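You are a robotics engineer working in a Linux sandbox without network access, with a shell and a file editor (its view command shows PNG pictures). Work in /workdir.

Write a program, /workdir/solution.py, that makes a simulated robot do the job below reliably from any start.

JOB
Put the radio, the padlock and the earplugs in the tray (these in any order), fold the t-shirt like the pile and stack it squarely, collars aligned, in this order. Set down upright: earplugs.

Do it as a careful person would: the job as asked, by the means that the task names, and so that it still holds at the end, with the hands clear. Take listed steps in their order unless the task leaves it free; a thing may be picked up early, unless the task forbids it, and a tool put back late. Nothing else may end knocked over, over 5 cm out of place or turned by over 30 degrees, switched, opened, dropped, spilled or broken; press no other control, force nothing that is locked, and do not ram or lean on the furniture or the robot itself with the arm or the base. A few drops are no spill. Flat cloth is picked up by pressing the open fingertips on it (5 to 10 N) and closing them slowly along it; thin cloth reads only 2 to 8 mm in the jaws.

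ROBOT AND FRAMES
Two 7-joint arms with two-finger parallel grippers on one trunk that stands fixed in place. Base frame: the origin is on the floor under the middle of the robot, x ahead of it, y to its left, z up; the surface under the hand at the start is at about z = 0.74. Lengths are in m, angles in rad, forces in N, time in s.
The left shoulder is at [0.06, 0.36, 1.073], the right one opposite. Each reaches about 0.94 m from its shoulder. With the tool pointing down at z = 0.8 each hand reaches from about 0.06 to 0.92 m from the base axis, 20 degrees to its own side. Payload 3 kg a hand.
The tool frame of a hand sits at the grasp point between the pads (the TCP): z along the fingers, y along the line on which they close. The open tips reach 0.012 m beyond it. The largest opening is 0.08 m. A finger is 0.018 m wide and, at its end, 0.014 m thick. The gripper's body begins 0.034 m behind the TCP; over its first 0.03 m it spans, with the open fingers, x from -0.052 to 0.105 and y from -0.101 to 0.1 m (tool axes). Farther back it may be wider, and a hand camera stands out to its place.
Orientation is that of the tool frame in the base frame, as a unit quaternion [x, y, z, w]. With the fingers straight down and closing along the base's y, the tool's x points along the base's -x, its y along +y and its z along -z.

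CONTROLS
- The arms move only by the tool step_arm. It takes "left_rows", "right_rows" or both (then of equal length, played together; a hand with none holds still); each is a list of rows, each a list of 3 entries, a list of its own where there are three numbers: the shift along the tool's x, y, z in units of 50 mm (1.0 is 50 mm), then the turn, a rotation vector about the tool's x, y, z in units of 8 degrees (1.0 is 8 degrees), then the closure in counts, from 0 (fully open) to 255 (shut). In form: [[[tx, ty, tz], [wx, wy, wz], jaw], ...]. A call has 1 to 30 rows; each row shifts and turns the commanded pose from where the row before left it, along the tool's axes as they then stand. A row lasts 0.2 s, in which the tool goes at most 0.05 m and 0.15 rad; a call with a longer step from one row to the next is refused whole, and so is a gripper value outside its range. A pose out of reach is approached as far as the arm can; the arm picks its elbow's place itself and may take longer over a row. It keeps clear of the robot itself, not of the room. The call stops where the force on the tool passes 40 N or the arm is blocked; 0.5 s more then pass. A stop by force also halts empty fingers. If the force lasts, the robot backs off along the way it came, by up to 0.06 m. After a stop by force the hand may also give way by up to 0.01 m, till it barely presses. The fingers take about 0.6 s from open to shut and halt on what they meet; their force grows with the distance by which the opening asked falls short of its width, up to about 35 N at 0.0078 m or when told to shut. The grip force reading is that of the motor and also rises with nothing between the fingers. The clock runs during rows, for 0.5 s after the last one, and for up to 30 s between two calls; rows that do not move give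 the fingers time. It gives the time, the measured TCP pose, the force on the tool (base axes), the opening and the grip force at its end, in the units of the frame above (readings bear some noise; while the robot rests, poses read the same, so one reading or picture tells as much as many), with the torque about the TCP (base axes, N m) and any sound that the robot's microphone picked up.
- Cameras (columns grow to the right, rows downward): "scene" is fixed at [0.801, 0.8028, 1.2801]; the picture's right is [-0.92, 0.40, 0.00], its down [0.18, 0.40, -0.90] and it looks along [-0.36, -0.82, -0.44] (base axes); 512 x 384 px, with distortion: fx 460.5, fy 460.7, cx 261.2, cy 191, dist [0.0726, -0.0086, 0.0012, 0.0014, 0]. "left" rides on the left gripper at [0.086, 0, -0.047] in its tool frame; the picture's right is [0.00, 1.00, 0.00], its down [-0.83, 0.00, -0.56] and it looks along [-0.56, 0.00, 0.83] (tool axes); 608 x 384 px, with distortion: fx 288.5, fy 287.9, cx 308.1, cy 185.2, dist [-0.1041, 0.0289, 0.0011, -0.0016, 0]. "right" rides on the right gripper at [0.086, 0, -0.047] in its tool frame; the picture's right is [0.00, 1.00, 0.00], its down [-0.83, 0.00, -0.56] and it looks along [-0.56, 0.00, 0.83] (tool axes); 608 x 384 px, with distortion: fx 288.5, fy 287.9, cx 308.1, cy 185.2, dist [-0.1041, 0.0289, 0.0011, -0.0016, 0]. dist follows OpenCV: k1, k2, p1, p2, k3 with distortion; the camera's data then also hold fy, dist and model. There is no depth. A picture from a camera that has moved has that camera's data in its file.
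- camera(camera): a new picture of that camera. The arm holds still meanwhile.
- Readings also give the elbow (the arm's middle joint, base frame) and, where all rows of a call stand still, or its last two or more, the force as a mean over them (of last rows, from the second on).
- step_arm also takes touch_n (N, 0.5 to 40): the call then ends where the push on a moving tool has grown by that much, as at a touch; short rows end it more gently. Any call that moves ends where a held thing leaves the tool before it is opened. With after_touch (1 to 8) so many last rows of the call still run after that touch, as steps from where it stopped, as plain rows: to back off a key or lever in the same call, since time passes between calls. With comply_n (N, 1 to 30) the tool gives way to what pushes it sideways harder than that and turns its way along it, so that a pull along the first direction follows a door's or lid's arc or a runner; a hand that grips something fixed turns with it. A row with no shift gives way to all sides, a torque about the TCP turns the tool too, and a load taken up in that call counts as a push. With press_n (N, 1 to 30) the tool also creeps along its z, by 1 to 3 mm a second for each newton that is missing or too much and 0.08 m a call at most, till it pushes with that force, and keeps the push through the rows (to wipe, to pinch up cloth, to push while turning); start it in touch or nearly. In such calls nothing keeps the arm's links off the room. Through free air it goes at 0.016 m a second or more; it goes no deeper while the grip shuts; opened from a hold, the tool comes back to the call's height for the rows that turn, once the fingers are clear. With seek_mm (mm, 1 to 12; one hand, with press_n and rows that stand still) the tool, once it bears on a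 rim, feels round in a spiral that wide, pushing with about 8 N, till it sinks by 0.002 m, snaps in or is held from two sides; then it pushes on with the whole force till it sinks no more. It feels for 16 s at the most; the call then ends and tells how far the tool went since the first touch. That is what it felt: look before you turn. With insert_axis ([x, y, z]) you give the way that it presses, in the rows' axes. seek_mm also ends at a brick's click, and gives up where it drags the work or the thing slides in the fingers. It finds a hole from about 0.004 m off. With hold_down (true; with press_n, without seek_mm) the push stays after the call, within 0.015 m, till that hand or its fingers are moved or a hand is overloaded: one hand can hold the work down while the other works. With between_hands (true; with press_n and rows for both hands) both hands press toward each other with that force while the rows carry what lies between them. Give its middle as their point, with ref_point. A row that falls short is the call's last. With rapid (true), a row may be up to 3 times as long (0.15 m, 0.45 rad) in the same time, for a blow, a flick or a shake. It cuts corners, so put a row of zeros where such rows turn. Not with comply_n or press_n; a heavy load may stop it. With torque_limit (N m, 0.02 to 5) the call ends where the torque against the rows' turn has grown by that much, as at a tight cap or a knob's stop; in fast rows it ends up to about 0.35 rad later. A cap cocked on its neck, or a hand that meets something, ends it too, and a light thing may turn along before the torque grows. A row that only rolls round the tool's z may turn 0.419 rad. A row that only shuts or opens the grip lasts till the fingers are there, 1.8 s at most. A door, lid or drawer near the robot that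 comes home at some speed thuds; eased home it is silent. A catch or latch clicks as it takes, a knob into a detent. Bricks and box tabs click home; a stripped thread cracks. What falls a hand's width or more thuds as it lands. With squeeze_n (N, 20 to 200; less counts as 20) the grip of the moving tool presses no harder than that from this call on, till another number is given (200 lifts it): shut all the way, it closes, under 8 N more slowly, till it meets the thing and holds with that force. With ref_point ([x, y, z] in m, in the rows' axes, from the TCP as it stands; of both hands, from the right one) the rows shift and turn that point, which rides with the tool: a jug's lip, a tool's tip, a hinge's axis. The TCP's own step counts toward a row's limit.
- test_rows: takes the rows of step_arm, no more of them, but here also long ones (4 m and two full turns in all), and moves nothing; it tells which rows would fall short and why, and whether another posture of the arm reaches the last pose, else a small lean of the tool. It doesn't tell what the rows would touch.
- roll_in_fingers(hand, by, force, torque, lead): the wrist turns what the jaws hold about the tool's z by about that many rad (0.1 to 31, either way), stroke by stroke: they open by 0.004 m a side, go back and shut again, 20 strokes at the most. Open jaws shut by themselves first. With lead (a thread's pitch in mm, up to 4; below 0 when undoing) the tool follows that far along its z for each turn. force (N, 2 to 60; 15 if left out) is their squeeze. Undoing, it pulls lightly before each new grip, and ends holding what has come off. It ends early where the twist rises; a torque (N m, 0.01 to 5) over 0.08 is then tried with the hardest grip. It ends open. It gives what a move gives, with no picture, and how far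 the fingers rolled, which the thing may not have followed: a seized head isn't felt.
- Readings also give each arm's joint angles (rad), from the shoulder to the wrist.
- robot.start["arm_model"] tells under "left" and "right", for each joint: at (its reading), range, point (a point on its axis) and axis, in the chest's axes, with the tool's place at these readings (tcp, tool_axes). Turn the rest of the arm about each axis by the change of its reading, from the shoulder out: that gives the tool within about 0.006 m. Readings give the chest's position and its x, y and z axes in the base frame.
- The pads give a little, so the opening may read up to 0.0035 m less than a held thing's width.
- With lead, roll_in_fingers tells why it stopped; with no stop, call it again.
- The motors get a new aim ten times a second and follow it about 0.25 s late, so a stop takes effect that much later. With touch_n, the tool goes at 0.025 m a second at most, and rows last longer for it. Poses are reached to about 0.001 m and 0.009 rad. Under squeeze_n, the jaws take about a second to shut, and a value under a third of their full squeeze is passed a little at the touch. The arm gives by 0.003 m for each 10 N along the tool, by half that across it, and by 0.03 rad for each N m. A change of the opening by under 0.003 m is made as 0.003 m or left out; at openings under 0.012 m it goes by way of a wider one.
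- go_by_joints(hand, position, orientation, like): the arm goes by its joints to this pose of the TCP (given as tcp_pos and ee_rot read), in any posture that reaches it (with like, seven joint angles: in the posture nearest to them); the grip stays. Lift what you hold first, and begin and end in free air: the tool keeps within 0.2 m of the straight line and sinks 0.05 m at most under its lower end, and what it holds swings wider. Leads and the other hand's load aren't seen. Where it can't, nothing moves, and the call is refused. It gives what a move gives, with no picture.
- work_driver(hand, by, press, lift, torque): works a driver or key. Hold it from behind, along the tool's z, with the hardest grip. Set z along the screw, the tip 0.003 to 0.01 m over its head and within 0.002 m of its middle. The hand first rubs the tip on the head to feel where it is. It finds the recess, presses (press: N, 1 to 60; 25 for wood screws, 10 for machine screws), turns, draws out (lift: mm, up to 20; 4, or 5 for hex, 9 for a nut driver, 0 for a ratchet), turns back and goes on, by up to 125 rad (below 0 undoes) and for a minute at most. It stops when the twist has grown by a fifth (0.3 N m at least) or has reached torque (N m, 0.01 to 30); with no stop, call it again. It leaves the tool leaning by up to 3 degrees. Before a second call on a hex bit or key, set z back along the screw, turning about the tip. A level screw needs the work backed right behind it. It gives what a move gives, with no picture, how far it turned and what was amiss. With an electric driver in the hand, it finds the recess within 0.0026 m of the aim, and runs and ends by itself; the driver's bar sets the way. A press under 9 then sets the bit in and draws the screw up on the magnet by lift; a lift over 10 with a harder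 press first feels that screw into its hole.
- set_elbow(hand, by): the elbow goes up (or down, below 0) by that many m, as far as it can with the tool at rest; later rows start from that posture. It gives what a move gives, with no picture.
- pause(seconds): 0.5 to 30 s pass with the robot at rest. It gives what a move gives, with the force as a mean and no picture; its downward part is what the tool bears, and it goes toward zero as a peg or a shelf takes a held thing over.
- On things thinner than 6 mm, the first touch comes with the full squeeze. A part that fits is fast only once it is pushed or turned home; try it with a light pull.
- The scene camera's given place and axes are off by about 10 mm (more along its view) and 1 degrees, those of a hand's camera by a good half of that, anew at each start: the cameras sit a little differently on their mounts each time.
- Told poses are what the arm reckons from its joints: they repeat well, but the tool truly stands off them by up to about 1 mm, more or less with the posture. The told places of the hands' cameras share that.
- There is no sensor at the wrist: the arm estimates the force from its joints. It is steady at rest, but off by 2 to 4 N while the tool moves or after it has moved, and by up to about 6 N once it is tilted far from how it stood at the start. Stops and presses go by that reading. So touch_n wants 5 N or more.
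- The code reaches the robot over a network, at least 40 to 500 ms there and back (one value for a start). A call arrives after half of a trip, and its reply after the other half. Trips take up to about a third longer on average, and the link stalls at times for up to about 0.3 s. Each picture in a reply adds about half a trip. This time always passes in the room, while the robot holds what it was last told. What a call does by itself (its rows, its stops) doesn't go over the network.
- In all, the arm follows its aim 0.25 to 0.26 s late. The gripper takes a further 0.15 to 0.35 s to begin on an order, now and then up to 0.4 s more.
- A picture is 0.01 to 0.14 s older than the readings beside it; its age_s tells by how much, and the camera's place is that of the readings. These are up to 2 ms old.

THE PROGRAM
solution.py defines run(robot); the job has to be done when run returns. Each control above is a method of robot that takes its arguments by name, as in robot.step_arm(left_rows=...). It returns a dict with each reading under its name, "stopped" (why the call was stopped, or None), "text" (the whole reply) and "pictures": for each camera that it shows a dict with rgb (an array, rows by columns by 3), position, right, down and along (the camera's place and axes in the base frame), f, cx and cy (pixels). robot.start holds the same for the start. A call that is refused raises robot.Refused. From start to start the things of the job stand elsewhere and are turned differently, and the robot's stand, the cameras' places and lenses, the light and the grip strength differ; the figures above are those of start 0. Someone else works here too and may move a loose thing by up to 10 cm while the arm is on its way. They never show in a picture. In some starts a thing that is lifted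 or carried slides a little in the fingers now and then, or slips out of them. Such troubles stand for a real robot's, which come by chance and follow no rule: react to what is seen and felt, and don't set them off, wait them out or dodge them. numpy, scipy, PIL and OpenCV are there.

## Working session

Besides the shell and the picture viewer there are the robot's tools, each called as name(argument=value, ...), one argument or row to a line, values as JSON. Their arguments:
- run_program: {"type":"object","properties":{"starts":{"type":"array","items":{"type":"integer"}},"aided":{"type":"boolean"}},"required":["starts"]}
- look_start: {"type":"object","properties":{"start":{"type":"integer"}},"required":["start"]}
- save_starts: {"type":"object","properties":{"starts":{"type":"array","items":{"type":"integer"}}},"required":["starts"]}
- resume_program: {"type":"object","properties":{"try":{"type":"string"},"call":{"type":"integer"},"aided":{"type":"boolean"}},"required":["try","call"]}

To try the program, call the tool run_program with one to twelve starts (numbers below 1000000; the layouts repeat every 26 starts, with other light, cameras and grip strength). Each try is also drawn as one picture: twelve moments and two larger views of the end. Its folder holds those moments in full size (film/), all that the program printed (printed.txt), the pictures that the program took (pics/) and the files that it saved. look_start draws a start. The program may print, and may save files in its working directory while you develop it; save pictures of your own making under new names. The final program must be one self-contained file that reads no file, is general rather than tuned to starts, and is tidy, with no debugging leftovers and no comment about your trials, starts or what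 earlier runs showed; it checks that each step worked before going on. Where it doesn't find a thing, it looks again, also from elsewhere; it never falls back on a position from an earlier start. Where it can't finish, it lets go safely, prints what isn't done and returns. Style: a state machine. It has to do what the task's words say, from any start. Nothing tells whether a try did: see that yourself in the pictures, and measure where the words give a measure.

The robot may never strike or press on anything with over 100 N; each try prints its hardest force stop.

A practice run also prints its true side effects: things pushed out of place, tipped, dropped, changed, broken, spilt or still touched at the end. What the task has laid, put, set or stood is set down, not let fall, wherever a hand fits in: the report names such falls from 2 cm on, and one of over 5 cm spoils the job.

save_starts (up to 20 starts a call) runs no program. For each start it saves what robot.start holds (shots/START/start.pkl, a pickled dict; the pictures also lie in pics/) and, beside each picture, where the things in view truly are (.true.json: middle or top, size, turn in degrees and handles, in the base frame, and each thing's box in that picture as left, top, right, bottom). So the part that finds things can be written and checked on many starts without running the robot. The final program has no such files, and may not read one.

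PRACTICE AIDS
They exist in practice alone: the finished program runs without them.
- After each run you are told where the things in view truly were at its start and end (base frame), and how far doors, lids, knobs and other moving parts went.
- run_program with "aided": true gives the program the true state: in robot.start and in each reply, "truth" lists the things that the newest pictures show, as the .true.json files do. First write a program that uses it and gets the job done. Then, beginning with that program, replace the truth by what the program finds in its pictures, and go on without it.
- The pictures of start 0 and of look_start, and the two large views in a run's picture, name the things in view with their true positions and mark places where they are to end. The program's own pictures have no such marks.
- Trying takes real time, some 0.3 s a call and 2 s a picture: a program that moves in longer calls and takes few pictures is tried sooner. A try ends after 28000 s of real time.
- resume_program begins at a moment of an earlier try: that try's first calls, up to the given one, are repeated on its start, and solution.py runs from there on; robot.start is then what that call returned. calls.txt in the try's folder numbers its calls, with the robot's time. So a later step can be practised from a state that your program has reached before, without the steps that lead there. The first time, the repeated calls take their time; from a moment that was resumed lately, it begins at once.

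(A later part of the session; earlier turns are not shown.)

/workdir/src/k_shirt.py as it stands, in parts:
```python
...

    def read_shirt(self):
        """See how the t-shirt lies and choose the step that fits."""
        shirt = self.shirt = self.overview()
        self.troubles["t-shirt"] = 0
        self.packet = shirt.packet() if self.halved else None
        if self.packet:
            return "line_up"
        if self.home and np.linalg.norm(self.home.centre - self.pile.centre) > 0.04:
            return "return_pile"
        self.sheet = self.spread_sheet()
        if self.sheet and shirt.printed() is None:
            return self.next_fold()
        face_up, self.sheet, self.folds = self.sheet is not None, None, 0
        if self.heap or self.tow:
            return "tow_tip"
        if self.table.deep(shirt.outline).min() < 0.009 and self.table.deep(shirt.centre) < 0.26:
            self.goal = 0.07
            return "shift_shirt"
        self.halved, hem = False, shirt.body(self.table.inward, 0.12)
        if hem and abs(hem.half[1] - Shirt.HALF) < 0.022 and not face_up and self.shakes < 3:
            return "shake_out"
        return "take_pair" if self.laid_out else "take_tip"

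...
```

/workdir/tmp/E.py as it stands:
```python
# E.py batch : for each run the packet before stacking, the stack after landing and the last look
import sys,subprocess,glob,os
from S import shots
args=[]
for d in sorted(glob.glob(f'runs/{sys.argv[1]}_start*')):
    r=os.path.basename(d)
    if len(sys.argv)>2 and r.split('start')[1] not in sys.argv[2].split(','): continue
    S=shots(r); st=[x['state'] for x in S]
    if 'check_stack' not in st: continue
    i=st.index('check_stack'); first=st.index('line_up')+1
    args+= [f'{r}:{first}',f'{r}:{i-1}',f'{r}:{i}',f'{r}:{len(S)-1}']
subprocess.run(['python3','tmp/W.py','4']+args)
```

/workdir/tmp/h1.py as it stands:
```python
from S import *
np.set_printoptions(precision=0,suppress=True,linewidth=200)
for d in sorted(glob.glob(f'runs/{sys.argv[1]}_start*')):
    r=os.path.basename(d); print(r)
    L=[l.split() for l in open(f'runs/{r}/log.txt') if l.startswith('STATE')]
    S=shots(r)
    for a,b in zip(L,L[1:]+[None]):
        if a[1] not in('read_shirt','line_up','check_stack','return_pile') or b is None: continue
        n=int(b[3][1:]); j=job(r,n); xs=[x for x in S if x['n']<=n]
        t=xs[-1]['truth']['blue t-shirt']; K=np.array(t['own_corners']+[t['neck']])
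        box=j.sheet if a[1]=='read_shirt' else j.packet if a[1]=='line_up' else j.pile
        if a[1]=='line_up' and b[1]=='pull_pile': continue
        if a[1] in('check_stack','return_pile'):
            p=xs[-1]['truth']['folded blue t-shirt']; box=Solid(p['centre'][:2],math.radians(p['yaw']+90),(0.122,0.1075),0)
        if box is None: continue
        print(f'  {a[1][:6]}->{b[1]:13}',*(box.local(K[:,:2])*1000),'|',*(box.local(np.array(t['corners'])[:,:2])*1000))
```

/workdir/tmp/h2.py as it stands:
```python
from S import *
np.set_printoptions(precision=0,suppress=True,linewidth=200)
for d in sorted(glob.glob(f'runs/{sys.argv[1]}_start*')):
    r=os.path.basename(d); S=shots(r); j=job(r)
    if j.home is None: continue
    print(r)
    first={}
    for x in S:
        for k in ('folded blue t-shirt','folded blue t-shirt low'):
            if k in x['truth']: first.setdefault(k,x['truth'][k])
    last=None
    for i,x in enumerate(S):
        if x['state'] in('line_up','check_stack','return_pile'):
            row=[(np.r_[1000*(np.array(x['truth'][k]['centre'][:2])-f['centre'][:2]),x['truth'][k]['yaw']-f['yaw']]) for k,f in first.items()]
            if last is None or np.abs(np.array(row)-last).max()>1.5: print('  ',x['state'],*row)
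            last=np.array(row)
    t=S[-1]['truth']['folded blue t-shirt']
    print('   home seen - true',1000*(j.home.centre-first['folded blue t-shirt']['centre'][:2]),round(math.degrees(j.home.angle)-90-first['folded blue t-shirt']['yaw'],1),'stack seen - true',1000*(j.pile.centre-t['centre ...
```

run_program(
  starts=[63,67,68,69,70,71],
  aided=true,
)

```text
start 63: the program ran to its end; ended at 343 s after 190 calls; force stops 0; side effects: none; picture: runs/054_start63/film.png
truly, at the start (base frame, m): radio middle [0.449, -0.315, 0.755], turned 145.0 degrees; shirt tray top [0.69, -0.35, 0.744], turned -90.0 degrees; padlock middle [0.592, -0.073, 0.75], turned 120.0 degrees; earplugs middle [0.505, 0.356, 0.762], turned 114.0 degrees; blue t-shirt middle [0.714, 0.084, 0.77], its own corners (two of the hem, then the upper outer ends) [[0.633, 0.084, 0.742], [0.71, 0.053, 0.744], [0.724, -0.002, 0.741], [0.637, 0.156, 0.741]], the middle of its top edge [0.816, 0.086, 0.749], 18% lying open; folded blue t-shirt middle [0.756, 0.391, 0.771], turned -83.0 degrees; folded blue t-shirt middle [0.768, 0.4, 0.75], turned -86.0 degrees; tray middle [0.69, -0.35, 0.76], turned -90.0 degrees
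truly, at the end (base frame, m): radio middle [0.725, -0.359, 0.759], turned 180.0 degrees; shirt tray top [0.69, -0.35, 0.744], turned -90.0 degrees; padlock middle [0.642, -0.383, 0.754], turned 90.0 degrees; earplugs middle [0.645, -0.335, 0.766], turned 160.0 degrees; blue t-shirt middle [0.658, -0.014, 0.746], its own corners (two of the hem, then the upper outer ends) [[0.406, -0.173, 0.742], [0.466, 0.165, 0.753], [0.765, 0.047, 0.763], [0.738, -0.187, 0.741]], the middle of its top edge [0.874, 0.023, 0.742], 74% lying open; tray middle [0.69, -0.35, 0.76], turned -90.0 degrees; folded blue t-shirt middle [0.756, 0.391, 0.771], turned -83.0 degrees; folded blue t-shirt middle [0.768, 0.4, 0.75], turned -86.0 degrees
truly, parts that move: brown mailer right inner wall turns from 90 (shut) to 0 (open) degrees: -0 at the start, -0 to -0 on the way, -0 at the end; brown mailer right wall top turns from 90 (shut) to 0 (open) degrees: -0 at the start, -0 to -0 on the way, -0 at the end
Not done: the t-shirt not folded and stacked

start 67: the program ran to its end; ended at 363 s after 188 calls; force stops 0; side effects: shirt pile was pushed out of place; picture: runs/054_start67/film.png
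truly, at the start (base frame, m): radio middle [0.596, -0.127, 0.755], turned 64.0 degrees; shirt tray top [0.619, -0.356, 0.744], turned -160.0 degrees; padlock middle [0.528, 0.115, 0.75], turned -110.0 degrees; earplugs middle [0.512, 0.26, 0.762], turned -104.0 degrees; blue t-shirt middle [0.753, 0.137, 0.77], its own corners (two of the hem, then the upper outer ends) [[0.683, 0.176, 0.742], [0.735, 0.112, 0.744], [0.72, 0.057, 0.741], [0.722, 0.237, 0.741]], the middle of its top edge [0.843, 0.088, 0.749], 18% lying open; tray middle [0.619, -0.356, 0.76], turned -160.0 degrees; folded blue t-shirt middle [0.772, 0.467, 0.771], turned -84.0 degrees; folded blue t-shirt middle [0.784, 0.476, 0.75], turned -87.0 degrees
truly, at the end (base frame, m): radio middle [0.636, -0.385, 0.759], turned 111.0 degrees; shirt tray top [0.619, -0.356, 0.744], turned -160.0 degrees; padlock middle [0.63, -0.302, 0.754], turned -160.0 degrees; earplugs middle [0.582, -0.319, 0.766], turned -128.0 degrees; blue t-shirt middle [0.691, 0.026, 0.752], its own corners (two of the hem, then the upper outer ends) [[0.809, 0.062, 0.752], [0.798, 0.001, 0.748], [0.7, 0.008, 0.75], [0.651, 0.093, 0.752]], the middle of its top edge [0.805, 0.026, 0.746], 27% lying open; folded blue t-shirt middle [0.53, 0.296, 0.771], turned -90.0 degrees; folded blue t-shirt middle [0.539, 0.297, 0.75], turned -92.0 degrees; bus coupler middle [0.555, 0.707, 0.748], turned -2.0 degrees; tray middle [0.619, -0.356, 0.76], turned -160.0 degrees
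truly, parts that move: brown mailer right inner wall turns from 90 (shut) to 0 (open) degrees: -0 at the start, -0 to -0 on the way, -0 at the end
Not done: the t-shirt not folded and stacked, the pile not back in its place

start 68: the program ran to its end; ended at 371 s after 208 calls; force stops 1, the hardest at 40 N; side effects: none; picture: runs/054_start68/film.png
truly, at the start (base frame, m): radio middle [0.528, -0.133, 0.755], turned 105.0 degrees; shirt tray top [0.64, -0.4, 0.744], turned -90.0 degrees; padlock middle [0.462, -0.438, 0.75], turned -53.0 degrees; earplugs middle [0.489, 0.1, 0.762], turned -145.0 degrees; blue t-shirt middle [0.658, 0.071, 0.77], its own corners (two of the hem, then the upper outer ends) [[0.587, 0.108, 0.742], [0.641, 0.045, 0.744], [0.628, -0.01, 0.741], [0.624, 0.17, 0.741]], the middle of its top edge [0.75, 0.025, 0.749], 18% lying open; tray middle [0.64, -0.4, 0.76], turned -90.0 degrees
truly, at the end (base frame, m): radio middle [0.66, -0.427, 0.759], turned 90.0 degrees; shirt tray top [0.64, -0.4, 0.744], turned -90.0 degrees; padlock middle [0.685, -0.355, 0.754], turned -180.0 degrees; earplugs middle [0.604, -0.34, 0.766], turned 79.0 degrees; blue t-shirt middle [0.561, 0.501, 0.795], its own corners (two of the hem, then the upper outer ends) [[0.685, 0.531, 0.794], [0.625, 0.472, 0.79], [0.565, 0.475, 0.787], [0.554, 0.525, 0.804]], the middle of its top edge [0.683, 0.497, 0.789], 27% lying open; folded blue t-shirt middle [0.574, 0.491, 0.771], turned -90.0 degrees; folded blue t-shirt middle [0.575, 0.485, 0.75], turned -92.0 degrees; tray middle [0.64, -0.4, 0.76], turned -90.0 degrees; licence key case middle [0.57, 0.657, 0.748], turned 3.0 degrees; bus coupler middle [0.455, 0.657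, 0.748], turned -2.0 degrees
truly, parts that move: brown mailer right inner wall turns from 90 (shut) to 0 (open) degrees: -0 at the start, -0 to -0 on the way, -0 at the end; brown mailer right lid wing turns from 90 (shut) to 0 (open) degrees: 0 at the start, 0 to 0 on the way, 0 at the end; brown mailer lid turns from 90 (shut) to 0 (open) degrees: -0 at the start, -0 to -0 on the way, -0 at the end; brown mailer tuck flap turns from 90 (shut) to 0 (open) degrees: -0 at the start, -0 to -0 on the way, -0 at the end; brown mailer right wall top turns from 90 (shut) to 0 (open) degrees: -0 at the start, -0 to -0 on the way, -0 at the end
return_pile: the pile does not show as it should
Done.

start 69: the program ran to its end; ended at 373 s after 197 calls; force stops 0; side effects: none; picture: runs/054_start69/film.png
truly, at the start (base frame, m): radio middle [0.432, -0.154, 0.755], turned -79.0 degrees; shirt tray top [0.54, -0.4, 0.744], turned -90.0 degrees; padlock middle [0.358, -0.267, 0.75], turned 28.0 degrees; earplugs middle [0.323, 0.426, 0.762], turned 114.0 degrees; blue t-shirt middle [0.528, 0.002, 0.77], its own corners (two of the hem, then the upper outer ends) [[0.451, 0.023, 0.742], [0.517, -0.027, 0.744], [0.515, -0.084, 0.741], [0.474, 0.092, 0.741]], the middle of its top edge [0.627, -0.024, 0.749], 18% lying open; folded blue t-shirt middle [0.539, 0.471, 0.771], turned -88.0 degrees; tray middle [0.54, -0.4, 0.76], turned -90.0 degrees; folded blue t-shirt middle [0.548, 0.477, 0.75], turned -90.0 degrees
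truly, at the end (base frame, m): radio middle [0.56, -0.429, 0.759], turned -90.0 degrees; shirt tray top [0.54, -0.4, 0.744], turned -90.0 degrees; padlock middle [0.586, -0.357, 0.754], turned -179.0 degrees; earplugs middle [0.324, 0.267, 0.762], turned 107.0 degrees; blue t-shirt middle [0.633, 0.107, 0.753], its own corners (two of the hem, then the upper outer ends) [[0.738, 0.136, 0.749], [0.699, 0.095, 0.753], [0.65, 0.068, 0.752], [0.636, 0.142, 0.751]], the middle of its top edge [0.756, 0.116, 0.743], 26% lying open; tray middle [0.54, -0.4, 0.76], turned -90.0 degrees; folded blue t-shirt middle [0.539, 0.471, 0.771], turned -88.0 degrees; folded blue t-shirt middle [0.548, 0.477, 0.75], turned -90.0 degrees
truly, parts that move: brown mailer right inner wall turns from 90 (shut) to 0 (open) degrees: -0 at the start, -0 to -0 on the way, -0 at the end; brown mailer right wall top turns from 90 (shut) to 0 (open) degrees: -0 at the start, -0 to -0 on the way, -0 at the end; brown mailer right outer wall turns from 90 (shut) to 0 (open) degrees: -0 at the start, -0 to -0 on the way, -0 at the end; brown mailer right front ear turns from 90 (shut) to 0 (open) degrees: -0 at the start, -0 to -0 on the way, -0 at the end; brown mailer right back ear turns from 90 (shut) to 0 (open) degrees: 0 at the start, 0 to 0 on the way, 0 at the end
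pick_item: no free way to the earplugs
pick_item: no free way to the earplugs
pick_item: no free way to the earplugs
pick_item: no free way to the earplugs
pick_item: no free way to the earplugs
pick_item: no free way to the earplugs
pick_item: no free way to the earplugs
Not done: the earplugs not in the tray, the t-shirt not folded and stacked

start 70: the program ran to its end; ended at 481 s after 245 calls; force stops 0; side effects: none; picture: runs/054_start70/film.png
truly, at the start (base frame, m): radio middle [0.598, -0.402, 0.755], turned 125.0 degrees; shirt tray top [0.79, -0.5, 0.744], turned -90.0 degrees; padlock middle [0.564, -0.186, 0.75], turned -123.0 degrees; earplugs middle [0.564, 0.015, 0.762], turned -81.0 degrees; blue t-shirt middle [0.707, -0.076, 0.77], its own corners (two of the hem, then the upper outer ends) [[0.628, -0.06, 0.742], [0.698, -0.105, 0.744], [0.701, -0.162, 0.741], [0.647, 0.01, 0.741]], the middle of its top edge [0.808, -0.094, 0.749], 18% lying open; tray middle [0.79, -0.5, 0.76], turned -90.0 degrees
truly, at the end (base frame, m): radio middle [0.81, -0.528, 0.759], turned -90.0 degrees; shirt tray top [0.79, -0.5, 0.744], turned -90.0 degrees; padlock middle [0.825, -0.458, 0.754], turned 179.0 degrees; earplugs middle [0.746, -0.437, 0.766], turned -126.0 degrees; blue t-shirt middle [0.819, 0.324, 0.793], its own corners (two of the hem, then the upper outer ends) [[0.958, 0.314, 0.793], [0.924, 0.238, 0.799], [0.837, 0.298, 0.794], [0.817, 0.386, 0.796]], the middle of its top edge [0.916, 0.299, 0.791], 29% lying open; folded blue t-shirt middle [0.824, 0.318, 0.771], turned -107.0 degrees; folded blue t-shirt middle [0.824, 0.313, 0.75], turned -109.0 degrees
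truly, parts that move: brown mailer right inner wall turns from 90 (shut) to 0 (open) degrees: -0 at the start, -0 to -0 on the way, -0 at the end; brown mailer right wall top turns from 90 (shut) to 0 (open) degrees: -0 at the start, -0 to -0 on the way, -0 at the end; brown mailer right lid wing turns from 90 (shut) to 0 (open) degrees: 0 at the start, 0 to 0 on the way, 0 at the end; brown mailer right back ear turns from 90 (shut) to 0 (open) degrees: 0 at the start, 0 to 0 on the way, 0 at the end; brown mailer right outer wall turns from 90 (shut) to 0 (open) degrees: -0 at the start, -0 to -0 on the way, -0 at the end; brown mailer right front ear turns from 90 (shut) to 0 (open) degrees: -0 at the start, -0 to -0 on the way, -0 at the end; brown mailer lid turns from 90 (shut) to 0 (open) degrees: -0 at the start, -0 to -0 on the way, -0 at the end
Done.

start 71: the program ran to its end; ended at 422 s after 250 calls; force stops 3, the hardest at 40 N; side effects: shirt pile was pushed out of place; picture: runs/054_start71/film.png
truly, at the start (base frame, m): radio middle [0.583, -0.291, 0.755], turned 11.0 degrees; shirt tray top [0.79, -0.35, 0.744], turned -90.0 degrees; padlock middle [0.719, -0.164, 0.75], turned -28.0 degrees; earplugs middle [0.602, 0.356, 0.762], turned 65.0 degrees; blue t-shirt middle [0.759, 0.129, 0.77], its own corners (two of the hem, then the upper outer ends) [[0.689, 0.168, 0.742], [0.742, 0.104, 0.744], [0.727, 0.049, 0.741], [0.727, 0.229, 0.741]], the middle of its top edge [0.85, 0.081, 0.749], 18% lying open; tray middle [0.79, -0.35, 0.76], turned -90.0 degrees
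truly, at the end (base frame, m): radio middle [0.83, -0.369, 0.759], turned 0.0 degrees; shirt tray top [0.792, -0.359, 0.744], turned -90.0 degrees; padlock middle [0.745, -0.392, 0.754], turned 0.0 degrees; earplugs middle [0.746, -0.298, 0.766], turned 110.0 degrees; blue t-shirt middle [0.762, -0.063, 0.752], its own corners (two of the hem, then the upper outer ends) [[0.881, -0.026, 0.749], [0.886, -0.087, 0.754], [0.783, -0.064, 0.745], [0.737, -0.026, 0.749]], the middle of its top edge [0.868, -0.053, 0.746], 27% lying open; tray middle [0.792, -0.359, 0.76], turned -90.0 degrees; folded blue t-shirt middle [0.657, 0.48, 0.771], turned -77.0 degrees; folded blue t-shirt middle [0.671, 0.494, 0.75], turned -79.0 degrees
truly, parts that move: brown mailer right inner wall turns from 90 (shut) to 0 (open) degrees: -0 at the start, -0 to -0 on the way, -0 at the end; brown mailer right wall top turns from 90 (shut) to 0 (open) degrees: -0 at the start, -0 to -0 on the way, -0 at the end; brown mailer right lid wing turns from 90 (shut) to 0 (open) degrees: 0 at the start, 0 to 0 on the way, 0 at the end; brown mailer right back ear turns from 90 (shut) to 0 (open) degrees: 0 at the start, 0 to 0 on the way, 0 at the end; brown mailer right outer wall turns from 90 (shut) to 0 (open) degrees: -0 at the start, -0 to -0 on the way, -0 at the end; brown mailer right front ear turns from 90 (shut) to 0 (open) degrees: -0 at the start, -0 to -0 on the way, -0 at the end
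place_item: the radio did not arrive
fold_side: the fingers took no cloth
Not done: the t-shirt not folded and stacked, the pile not back in its place
```

```bash
cd /workdir; for s in 63 67 68 69 70 71; do echo "== $s"; grep -E "^STATE|TROUBLE" runs/054_start$s/log.txt | awk '{if($1=="STATE")printf "%s ",$2; else printf "\n  %s\n",$0}' | sed 's/_item//g; s/read_shirt/r/g'; echo; grep -E "^  #[0-9]+ \[" runs/054_start$s/log.txt | tail -1 | cut -c1-60; grep "stopped in" runs/054_start$s/log.txt | cut -c1-200; done
```

```text
== 63
survey choose pick place check choose pick place check choose pick place check choose pick place check choose r tow_tip take_second open_out r shake_out r shake_out r shift_shirt r shake_out r shift_shirt r take_tip hoist take_second open_out r take_pair open_out r shake_out r fold_side 
  #190 [342.8|2478] step n=6  l:[ 0.734 -0.001  0.889] g29.7
  #24 [43.2|104] step n=6 {'touch_n': 6} r:[ 0.725 -0.339  0.76 ] g49.8 F[ 2.  1. -1.] stopped in row 6 (right hand): the force on the tool changed by as muc
  #38 [62.5|148] step n=6 {'touch_n': 6} r:[ 0.66  -0.383  0.76 ] g37.5 F[ 2. -0.  1.] stopped in row 6 (right hand): the force on the tool changed by as muc
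  #50 [78.0|182] step n=3 {'touch_n': 6} l:[0.458 0.196 0.767] g41.2 F[-1.  0. -1.] stopped in row 3 (left hand): the force on the tool changed by as much
  #66 [102.9|233] step n=6 {'touch_n': 6} r:[ 0.645 -0.334  0.774] g41.2 F[1. 0. 0.] stopped in row 6 (right hand): the force on the tool changed by as muc
== 67
survey choose pick place check choose pick place check choose pick place check choose r tow_tip tow_tip take_second open_out r shake_out r fold_side r fold_side r fold_side r fold_side r shift_shirt r fold_half line_up pull_pile line_up slide_packet line_up push_pile 
  #188 [362.5|2405] step n=5  l:[0.645 0.399 0.91 ] g80.0 F[
  #24 [44.6|110] step n=6 {'touch_n': 6} r:[ 0.653 -0.379  0.76 ] g50.0 F[ 0.  1. -2.] stopped in row 6 (right hand): the force on the tool changed by as muc
  #38 [66.3|158] step n=6 {'touch_n': 6} r:[ 0.625 -0.284  0.76 ] g37.6 F[ 0. -0. -0.] stopped in row 6 (right hand): the force on the tool changed by as muc
  #53 [92.3|219] step n=6 {'touch_n': 6} r:[ 0.584 -0.319  0.77 ] g40.8 F[ 0. -0. -1.] stopped in row 6 (right hand): the force on the tool changed by as muc
== 68
survey choose pick place check choose pick place check choose pick place check choose r tow_tip take_second open_out r shake_out r fold_side r fold_side r fold_side r fold_side r shift_shirt r fold_half line_up slide_packet line_up push_pile line_up stack check_stack return_pile return_pile return_pile 
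  TROUBLE return_pile the pile does not show as it should line 2080
return_pile 
  #207 [370.6|2487] go_b n= {'hand': 'left'} l:[0.581 0.466 
  #24 [45.8|115] step n=11 {'touch_n': 6} r:[ 0.68  -0.427  0.76 ] g49.8 F[0. 0. 0.] stopped in row 11 (right hand): the force on the tool changed by as mu
  #38 [66.3|163] step n=6 {'touch_n': 6} r:[ 0.685 -0.337  0.76 ] g37.4 F[-1. -1.  2.] stopped in row 6 (right hand): the force on the tool changed by as muc
  #52 [88.2|213] step n=6 {'touch_n': 6} r:[ 0.604 -0.342  0.772] g40.6 F[ 0. -2.  3.] stopped in row 6 (right hand): the force on the tool changed by as muc
  #197 [355.8|2423] step n=10  l:[0.521 0.313 0.76 ] g80.0 F[ 0. -1.  0.] stopped in row 6 (left hand): the force on the tool passed its limit a
== 69
survey choose pick place check choose pick place check choose pick 
  TROUBLE pick no free way to the earplugs line 1535
check choose pick 
  TROUBLE pick no free way to the earplugs line 1535
check choose pick place check choose pick 
  TROUBLE pick no free way to the earplugs line 1535
check choose pick 
  TROUBLE pick no free way to the earplugs line 1535
check choose pick 
  TROUBLE pick no free way to the earplugs line 1535
check choose pick 
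  TROUBLE pick no free way to the earplugs line 1535
check choose pick 
  TROUBLE pick no free way to the earplugs line 1535
check choose r tow_tip take_second open_out r shake_out r fold_side r fold_side r fold_side r fold_side r shift_shirt r fold_half line_up slide_packet 
  #197 [372.8|2406] step n=1  l:[0.639 0.106 0.889] g79.9 F[
  #24 [50.8|121] step n=11 {'touch_n': 6} r:[ 0.542 -0.429  0.76 ] g49.9 F[ 1. -2. -3.] stopped in row 11 (right hand): the force on the tool changed by as mu
  #38 [75.7|180] step n=6 {'touch_n': 6} r:[ 0.586 -0.339  0.76 ] g37.7 F[ 1. -0. -1.] stopped in row 6 (right hand): the force on the tool changed by as muc
  #61 [105.6|239] step n=3 {'touch_n': 6} l:[0.329 0.266 0.772] g41.3 F[-2.  1.  2.] stopped in row 3 (left hand): the force on the tool changed by as much
== 70
survey choose pick place check choose pick place check choose pick place check choose r tow_tip take_second open_out r shake_out r fold_side r fold_side r shift_shirt r fold_side r fold_side r shift_shirt r shift_shirt r fold_half line_up pull_pile line_up slide_packet line_up push_pile line_up stack check_stack return_pile return_pile return_pile return_pile return_pile 
  #244 [480.5|2781] go_b n= {'hand': 'left'} l:[0.841 0.332 
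  #24 [50.1|119] step n=6 {'touch_n': 6} r:[ 0.791 -0.528  0.76 ] g50.0 F[ 0. -0.  0.] stopped in row 6 (right hand): the force on the tool changed by as muc
  #38 [78.7|182] step n=11 {'touch_n': 6} r:[ 0.825 -0.44   0.76 ] g37.6 F[-0.  0.  0.] stopped in row 11 (right hand): the force on the tool changed by as mu
  #52 [103.3|236] step n=11 {'touch_n': 6} r:[ 0.746 -0.438  0.772] g40.9 F[ 1. -1. -0.] stopped in row 11 (right hand): the force on the tool changed by as mu
== 71
survey choose pick place 
  TROUBLE place the radio did not arrive line 1569
check choose pick place check choose pick place check choose pick place check choose pick place check choose r tow_tip tow_tip take_second open_out r shake_out r fold_side r fold_side 
  TROUBLE fold_side the fingers took no cloth line 1848
r fold_side r shift_shirt r fold_side r fold_side r shift_shirt r fold_half line_up pull_pile line_up pull_pile line_up pull_pile line_up line_up slide_packet 
  #250 [422.0|2515] step n=1  r:[ 0.77 -0.07  0.89] g80.0 F[
  #22 [37.1|87] step n=8  r:[ 0.591 -0.311  0.808] g21.1 F[ 0. -1.  1.] stopped in row 1 (right hand): the held thing left the tool; the comma
  #23 [39.0|90] step n=2 {'touch_n': 6} r:[ 0.591 -0.31   0.782] g0.0 F[ 1. -0.  0.] stopped in row 2 (right hand): the force on the tool passed its limit 
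  #37 [60.6|137] step n=6 {'touch_n': 6} r:[ 0.828 -0.382  0.76 ] g49.9 F[ 2. -0.  0.] stopped in row 6 (right hand): the force on the tool changed by as muc
  #51 [78.7|178] step n=6 {'touch_n': 6} r:[ 0.744 -0.406  0.759] g37.4 F[ 0. -1.  1.] stopped in row 6 (right hand): the force on the tool changed by as muc
  #63 [95.7|213] step n=3 {'touch_n': 6} l:[0.557 0.096 0.769] g41.3 F[ 0. -0.  1.] stopped in row 3 (left hand): the force on the tool changed by as much
  #79 [119.6|261] step n=6 {'touch_n': 6} r:[ 0.744 -0.29   0.772] g41.3 F[ 0. -1. -0.] stopped in row 6 (right hand): the force on the tool changed by as muc
  #140 [232.8|1387] step n=2  r:[ 0.793 -0.225  0.774] g27.5 F[ 0. -0.  1.] stopped in row 2 (right hand): the force on the tool passed its limit 
  #148 [243.7|1454] step n=1  r:[ 0.795 -0.226  0.774] g46.4 F[-0. -1.  1.] stopped in row 1 (right hand): the force on the tool passed its limit 
```

```bash
cd /workdir && export PYTHONPATH=$PYTHONPATH:tmp && python3 tmp/h2.py 054; python3 tmp/h1.py 054 | grep -E "^054|check|return|stack"; sed -n '/^STATE check_stack/,$p' runs/054_start68/log.txt | cut -c1-250 | grep -v SHIRT; cat tmp/W.py; python3 tmp/E.py 054
```

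```text
054_start67
   line_up [0. 0. 0.] [0. 0. 0.]
   line_up [-62.  -9.   0.] [-61.  -9.   0.]
   home seen - true [-2.  2.] -2.0 stack seen - true [-6. -3.] -1.9
054_start68
   line_up [0. 0. 0.] [0. 0. 0.]
   line_up [-115.  -95.    1.] [-116.  -96.    2.]
   return_pile [-38. -93.  -2.] [-44. -97.  -1.]
   return_pile [-32. -58.   3.] [-39. -63.   3.]
   return_pile [-20.   8.   5.] [-28.   3.   6.]
   home seen - true [-6. -0.] -1.8 stack seen - true [10. -4.] -6.8
054_start69
   line_up [0. 0. 0.] [0. 0. 0.]
   home seen - true [-5. -1.] -1.3 stack seen - true [-5. -1.] -1.3
054_start70
   line_up [0. 0. 0.] [0. 0. 0.]
   line_up [-65.   4.   1.] [-64.   3.   0.]
   line_up [-147.  -98.   -4.] [-143.  -96.   -3.]
   return_pile [-115. -111.   -4.] [-119. -106.   -4.]
   return_pile [-18.  19.   5.] [-27.  10.   5.]
   return_pile [-19.  12.   3.] [-28.   5.   3.]
   return_pile [ 9. -3.  5.] [ -1. -11.   5.]
   home seen - true [2. 2.] -1.7 stack seen - true [7. 3.] -3.2
054_start71
   line_up [0. 0. 0.] [0. 0. 0.]
   line_up [-76. -16.  -1.] [-75. -15.  -1.]
   line_up [-131.  -26.   -1.] [-129.  -25.    0.]
   line_up [-190.  -37.   -1.] [-187.  -35.    0.]
   home seen - true [-8. -3.] -2.4 stack seen - true [-3. -3.] -1.6
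054_start63
054_start67
054_start68
  line_u->stack         [105.  26.] [ 58. -15.] [ -8. -26.] [-21.  23.] [114.   4.] | [-110.   95.] [-111.  -94.] [117. -77.] [114.  87.]
  check_->return_pile   [110.  36.] [ 50. -23.] [-10. -21.] [-21.  31.] [107.   1.] | [-117.  -89.] [ 98. -94.] [117.  91.] [-115.  103.]
  return->return_pile   [111.  36.] [ 50. -23.] [ -9. -19.] [-20.  31.] [109.   1.] | [-115.  -84.] [ 99. -95.] [118.  90.] [-114.  104.]
  return->return_pile   [112.  38.] [ 51. -20.] [ -8. -17.] [-19.  33.] [109.   4.] | [-115.  -81.] [ 99. -92.] [119.  93.] [-114.  106.]
  return->return_pile   [111.  40.] [ 51. -19.] [ -9. -16.] [-20.  34.] [109.   6.] | [-115.  106.] [-115.  -82.] [100. -89.] [117.  95.]
054_start69
054_start70
  line_u->stack         [114.  25.] [111. -34.] [ 8. -6.] [-37.  64.] [99.  9.] | [-112.   99.] [-113. -104.] [ 119. -104.] [127.  90.]
  check_->return_pile   [124.  36.] [115. -47.] [ 13. -17.] [-32.  62.] [88.  9.] | [-119.  -97.] [ 118. -109.] [130.  94.] [-117.  107.]
  return->return_pile   [127.  35.] [118. -47.] [ 16. -17.] [-28.  63.] [91. 10.] | [-115.  -95.] [ 120. -109.] [132.  94.] [-112.  108.]
  return->return_pile   [129.  37.] [118. -45.] [ 18. -13.] [-26.  66.] [92. 13.] | [-115.  -89.] [ 120. -108.] [134.  95.] [-109.  112.]
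  return->return_pile   [129.  36.] [119. -46.] [ 18. -15.] [-27.  63.] [93. 10.] | [-114.  -91.] [ 121. -109.] [133.  93.] [-110.  106.]
  return->return_pile   [129.  35.] [119. -47.] [ 18. -15.] [-27.  63.] [94.  9.] | [-115.  -90.] [ 120. -110.] [134.  92.] [-109.  107.]
054_start71
STATE check_stack after #182 cpu 19.7
  #183 [327.6|2312] go_b n= {'hand': 'right'} l:[0.385 0.481 0.94 ] g40.0 F[-0.  0.  0.] r:[ 0.42  -0.4    1.081] g39.8 F[ 1. -1.  1.] 
  #184 [332.6|2319] go_b n= {'hand': 'left'} l:[0.482 0.412 1.12 ] g40.0 F[ 1.  1. -2.] r:[ 0.42 -0.4   1.08] g39.8 F[ 2. -2.  1.] 
  #185 look left shot 42
   area 0.0496 sheet (array([0.532, 0.003]), array([0.474, 0.352]), 0.024) packet (array([0.643, 0.124]), array([0.235, 0.195]), np.float64(0.024)) pile (array([0.472, 0.393]), array([0.231, 0.202]), np.float64(-0.113)) goal (array([0.48 , 0.389]), a
STATE return_pile after #185 cpu 20.0
  #186 [336.6|2328] step n=6 {'rapid': True} l:[0.322 0.362 0.841] g80.0 F[0. 1. 1.] 
  #187 [337.6|2329] step n=2  l:[0.326 0.361 0.795] g80.0 F[1. 0. 1.] 
  #188 [339.6|2340] step n=1 {'touch_n': 11} l:[0.325 0.361 0.76 ] g80.0 F[1. 0. 1.] 
  #189 [342.0|2377] step n=9  l:[0.426 0.387 0.759] g80.0 F[-2.  0.  2.] 
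  #190 [343.6|2386] step n=5  l:[0.406 0.382 0.91 ] g80.0 F[ 0.  1. -1.] 
  #191 [346.6|2389] go_b n= {'hand': 'left'} l:[0.535 0.416 1.12 ] g80.0 F[-0. -1.  1.] r:[ 0.42 -0.4   1.08] g39.8 F[ 1. -2.  1.] 
  #192 look left shot 43
   area 0.0496 sheet (array([0.532, 0.003]), array([0.474, 0.352]), 0.024) packet (array([0.643, 0.124]), array([0.235, 0.195]), np.float64(0.024)) pile (array([0.551, 0.395]), array([0.225, 0.204]), np.float64(-0.154)) goal (array([0.48 , 0.389]), a
STATE return_pile after #192 cpu 20.3
  #193 [350.1|2394] go_b n= {'hand': 'left'} l:[0.496 0.261 0.91 ] g80.0 F[1. 1. 1.] r:[ 0.42 -0.4   1.08] g39.8 F[-0. -1.  0.] 
  #194 [351.1|2395] step n=2 {'rapid': True} l:[0.501 0.271 0.841] g80.0 F[0. 1. 1.] 
  #195 [352.1|2397] step n=2  l:[0.501 0.272 0.794] g80.0 F[1. 0. 0.] 
  #196 [354.1|2405] step n=1 {'touch_n': 11} l:[0.501 0.272 0.76 ] g80.0 F[ 2. -0.  2.] 
  #197 [355.8|2423] step n=10  l:[0.521 0.313 0.76 ] g80.0 F[ 0. -1.  0.] stopped in row 6 (left hand): the force on the tool passed its limit a
  #198 [357.4|2432] step n=5  l:[0.513 0.295 0.909] g80.0 F[ 1.  1. -1.] 
  #199 [359.1|2434] go_b n= {'hand': 'left'} l:[0.558 0.399 1.121] g80.0 F[ 0.  0. -1.] r:[ 0.42 -0.4   1.08] g39.8 F[1. 0. 1.] 
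  #200 look left shot 44
   area 0.0496 sheet (array([0.532, 0.003]), array([0.474, 0.352]), 0.024) packet (array([0.643, 0.124]), array([0.235, 0.195]), np.float64(0.024)) pile (array([0.558, 0.429]), array([0.226, 0.21 ]), np.float64(-0.073)) goal (array([0.48 , 0.389]), a
STATE return_pile after #200 cpu 20.6
  #201 [361.1|2438] go_b n= {'hand': 'left'} l:[0.499 0.289 0.91 ] g80.0 F[2. 1. 1.] r:[ 0.42 -0.4   1.08] g39.8 F[ 2. -2. -0.] 
  #202 [362.2|2440] step n=2 {'rapid': True} l:[0.505 0.3   0.84 ] g80.0 F[1. 1. 0.] 
  #203 [363.2|2441] step n=2  l:[0.503 0.299 0.795] g80.0 F[-1. -0.  0.] 
  #204 [365.2|2449] step n=1 {'touch_n': 11} l:[0.504 0.3   0.759] g80.0 F[-1.  1.  2.] 
  #205 [367.2|2476] step n=7  l:[0.532 0.377 0.76 ] g80.0 F[-0. -2.  2.] 
  #206 [368.8|2484] step n=5  l:[0.524 0.358 0.91 ] g80.0 F[ 1.  2. -1.] 
  #207 [370.6|2487] go_b n= {'hand': 'left'} l:[0.581 0.466 1.12 ] g80.0 F[ 1.  2. -1.] r:[ 0.42 -0.4   1.08] g39.8 F[ 1. -2.  1.] 
  #208 look left shot 45
TROUBLE return_pile the pile does not show as it should line 2080
   area 0.0496 sheet (array([0.532, 0.003]), array([0.474, 0.352]), 0.024) packet (array([0.643, 0.124]), array([0.235, 0.195]), np.float64(0.024)) pile (array([0.584, 0.487]), array([0.226, 0.21 ]), np.float64(-0.119)) goal (array([0.48 , 0.389]), a
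STATE return_pile after #208 cpu 20.8
   area 0.0496 sheet (array([0.532, 0.003]), array([0.474, 0.352]), 0.024) packet (array([0.643, 0.124]), array([0.235, 0.195]), np.float64(0.024)) pile (array([0.584, 0.487]), array([0.226, 0.21 ]), np.float64(-0.119)) goal (array([0.48 , 0.389]), a
from S import *
# W.py cols run:idx ... : measured top views of the packet, 1 cm ticks
ims=[]
for a in sys.argv[2:]:
    r,i=a.split(':'); x=shots(r)[int(i)]; t=x['truth']['blue t-shirt']; c=np.array(t['centre'][:2]); h=t['centre'][2]-TABLE_Z+0.004
    g=Grid.around(c,0.16-1e-6,0.32/480); im=toprgb(view(x),g,h)
    im=cv2.convertScaleAbs(im,alpha=170/max(40,np.median(im[160:-160,160:-160,0])))
    dot(im,g,np.array(t['own_corners']+[t['neck']]),(0,0,255),2); dot(im,g,np.array(t['corners']),(255,0,255),2)
    p=x['truth'].get('folded blue t-shirt')
    if p: poly(im,g,rectangle(np.array(p['centre'][:2]),math.radians(p['yaw']+90),(0.122,0.1075)))
    for k in range(0,480,15): cv2.line(im,(k,479),(k,470 if k%75 else 460),(0,0,0)); cv2.line(im,(0,k),(9 if k%75 else 19,k),(0,0,0))
    cv2.putText(im,a,(23,12),0,0.45,(0,0,0),1); ims.append(im[:480,:480])
cols=int(sys.argv[1])
while len(ims)%cols: ims.append(np.zeros_like(ims[0]))
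cv2.imwrite('tmp/a.png',np.vstack([np.hstack(ims[i:i+cols]) for i in range(0,len(ims),cols)]))
```

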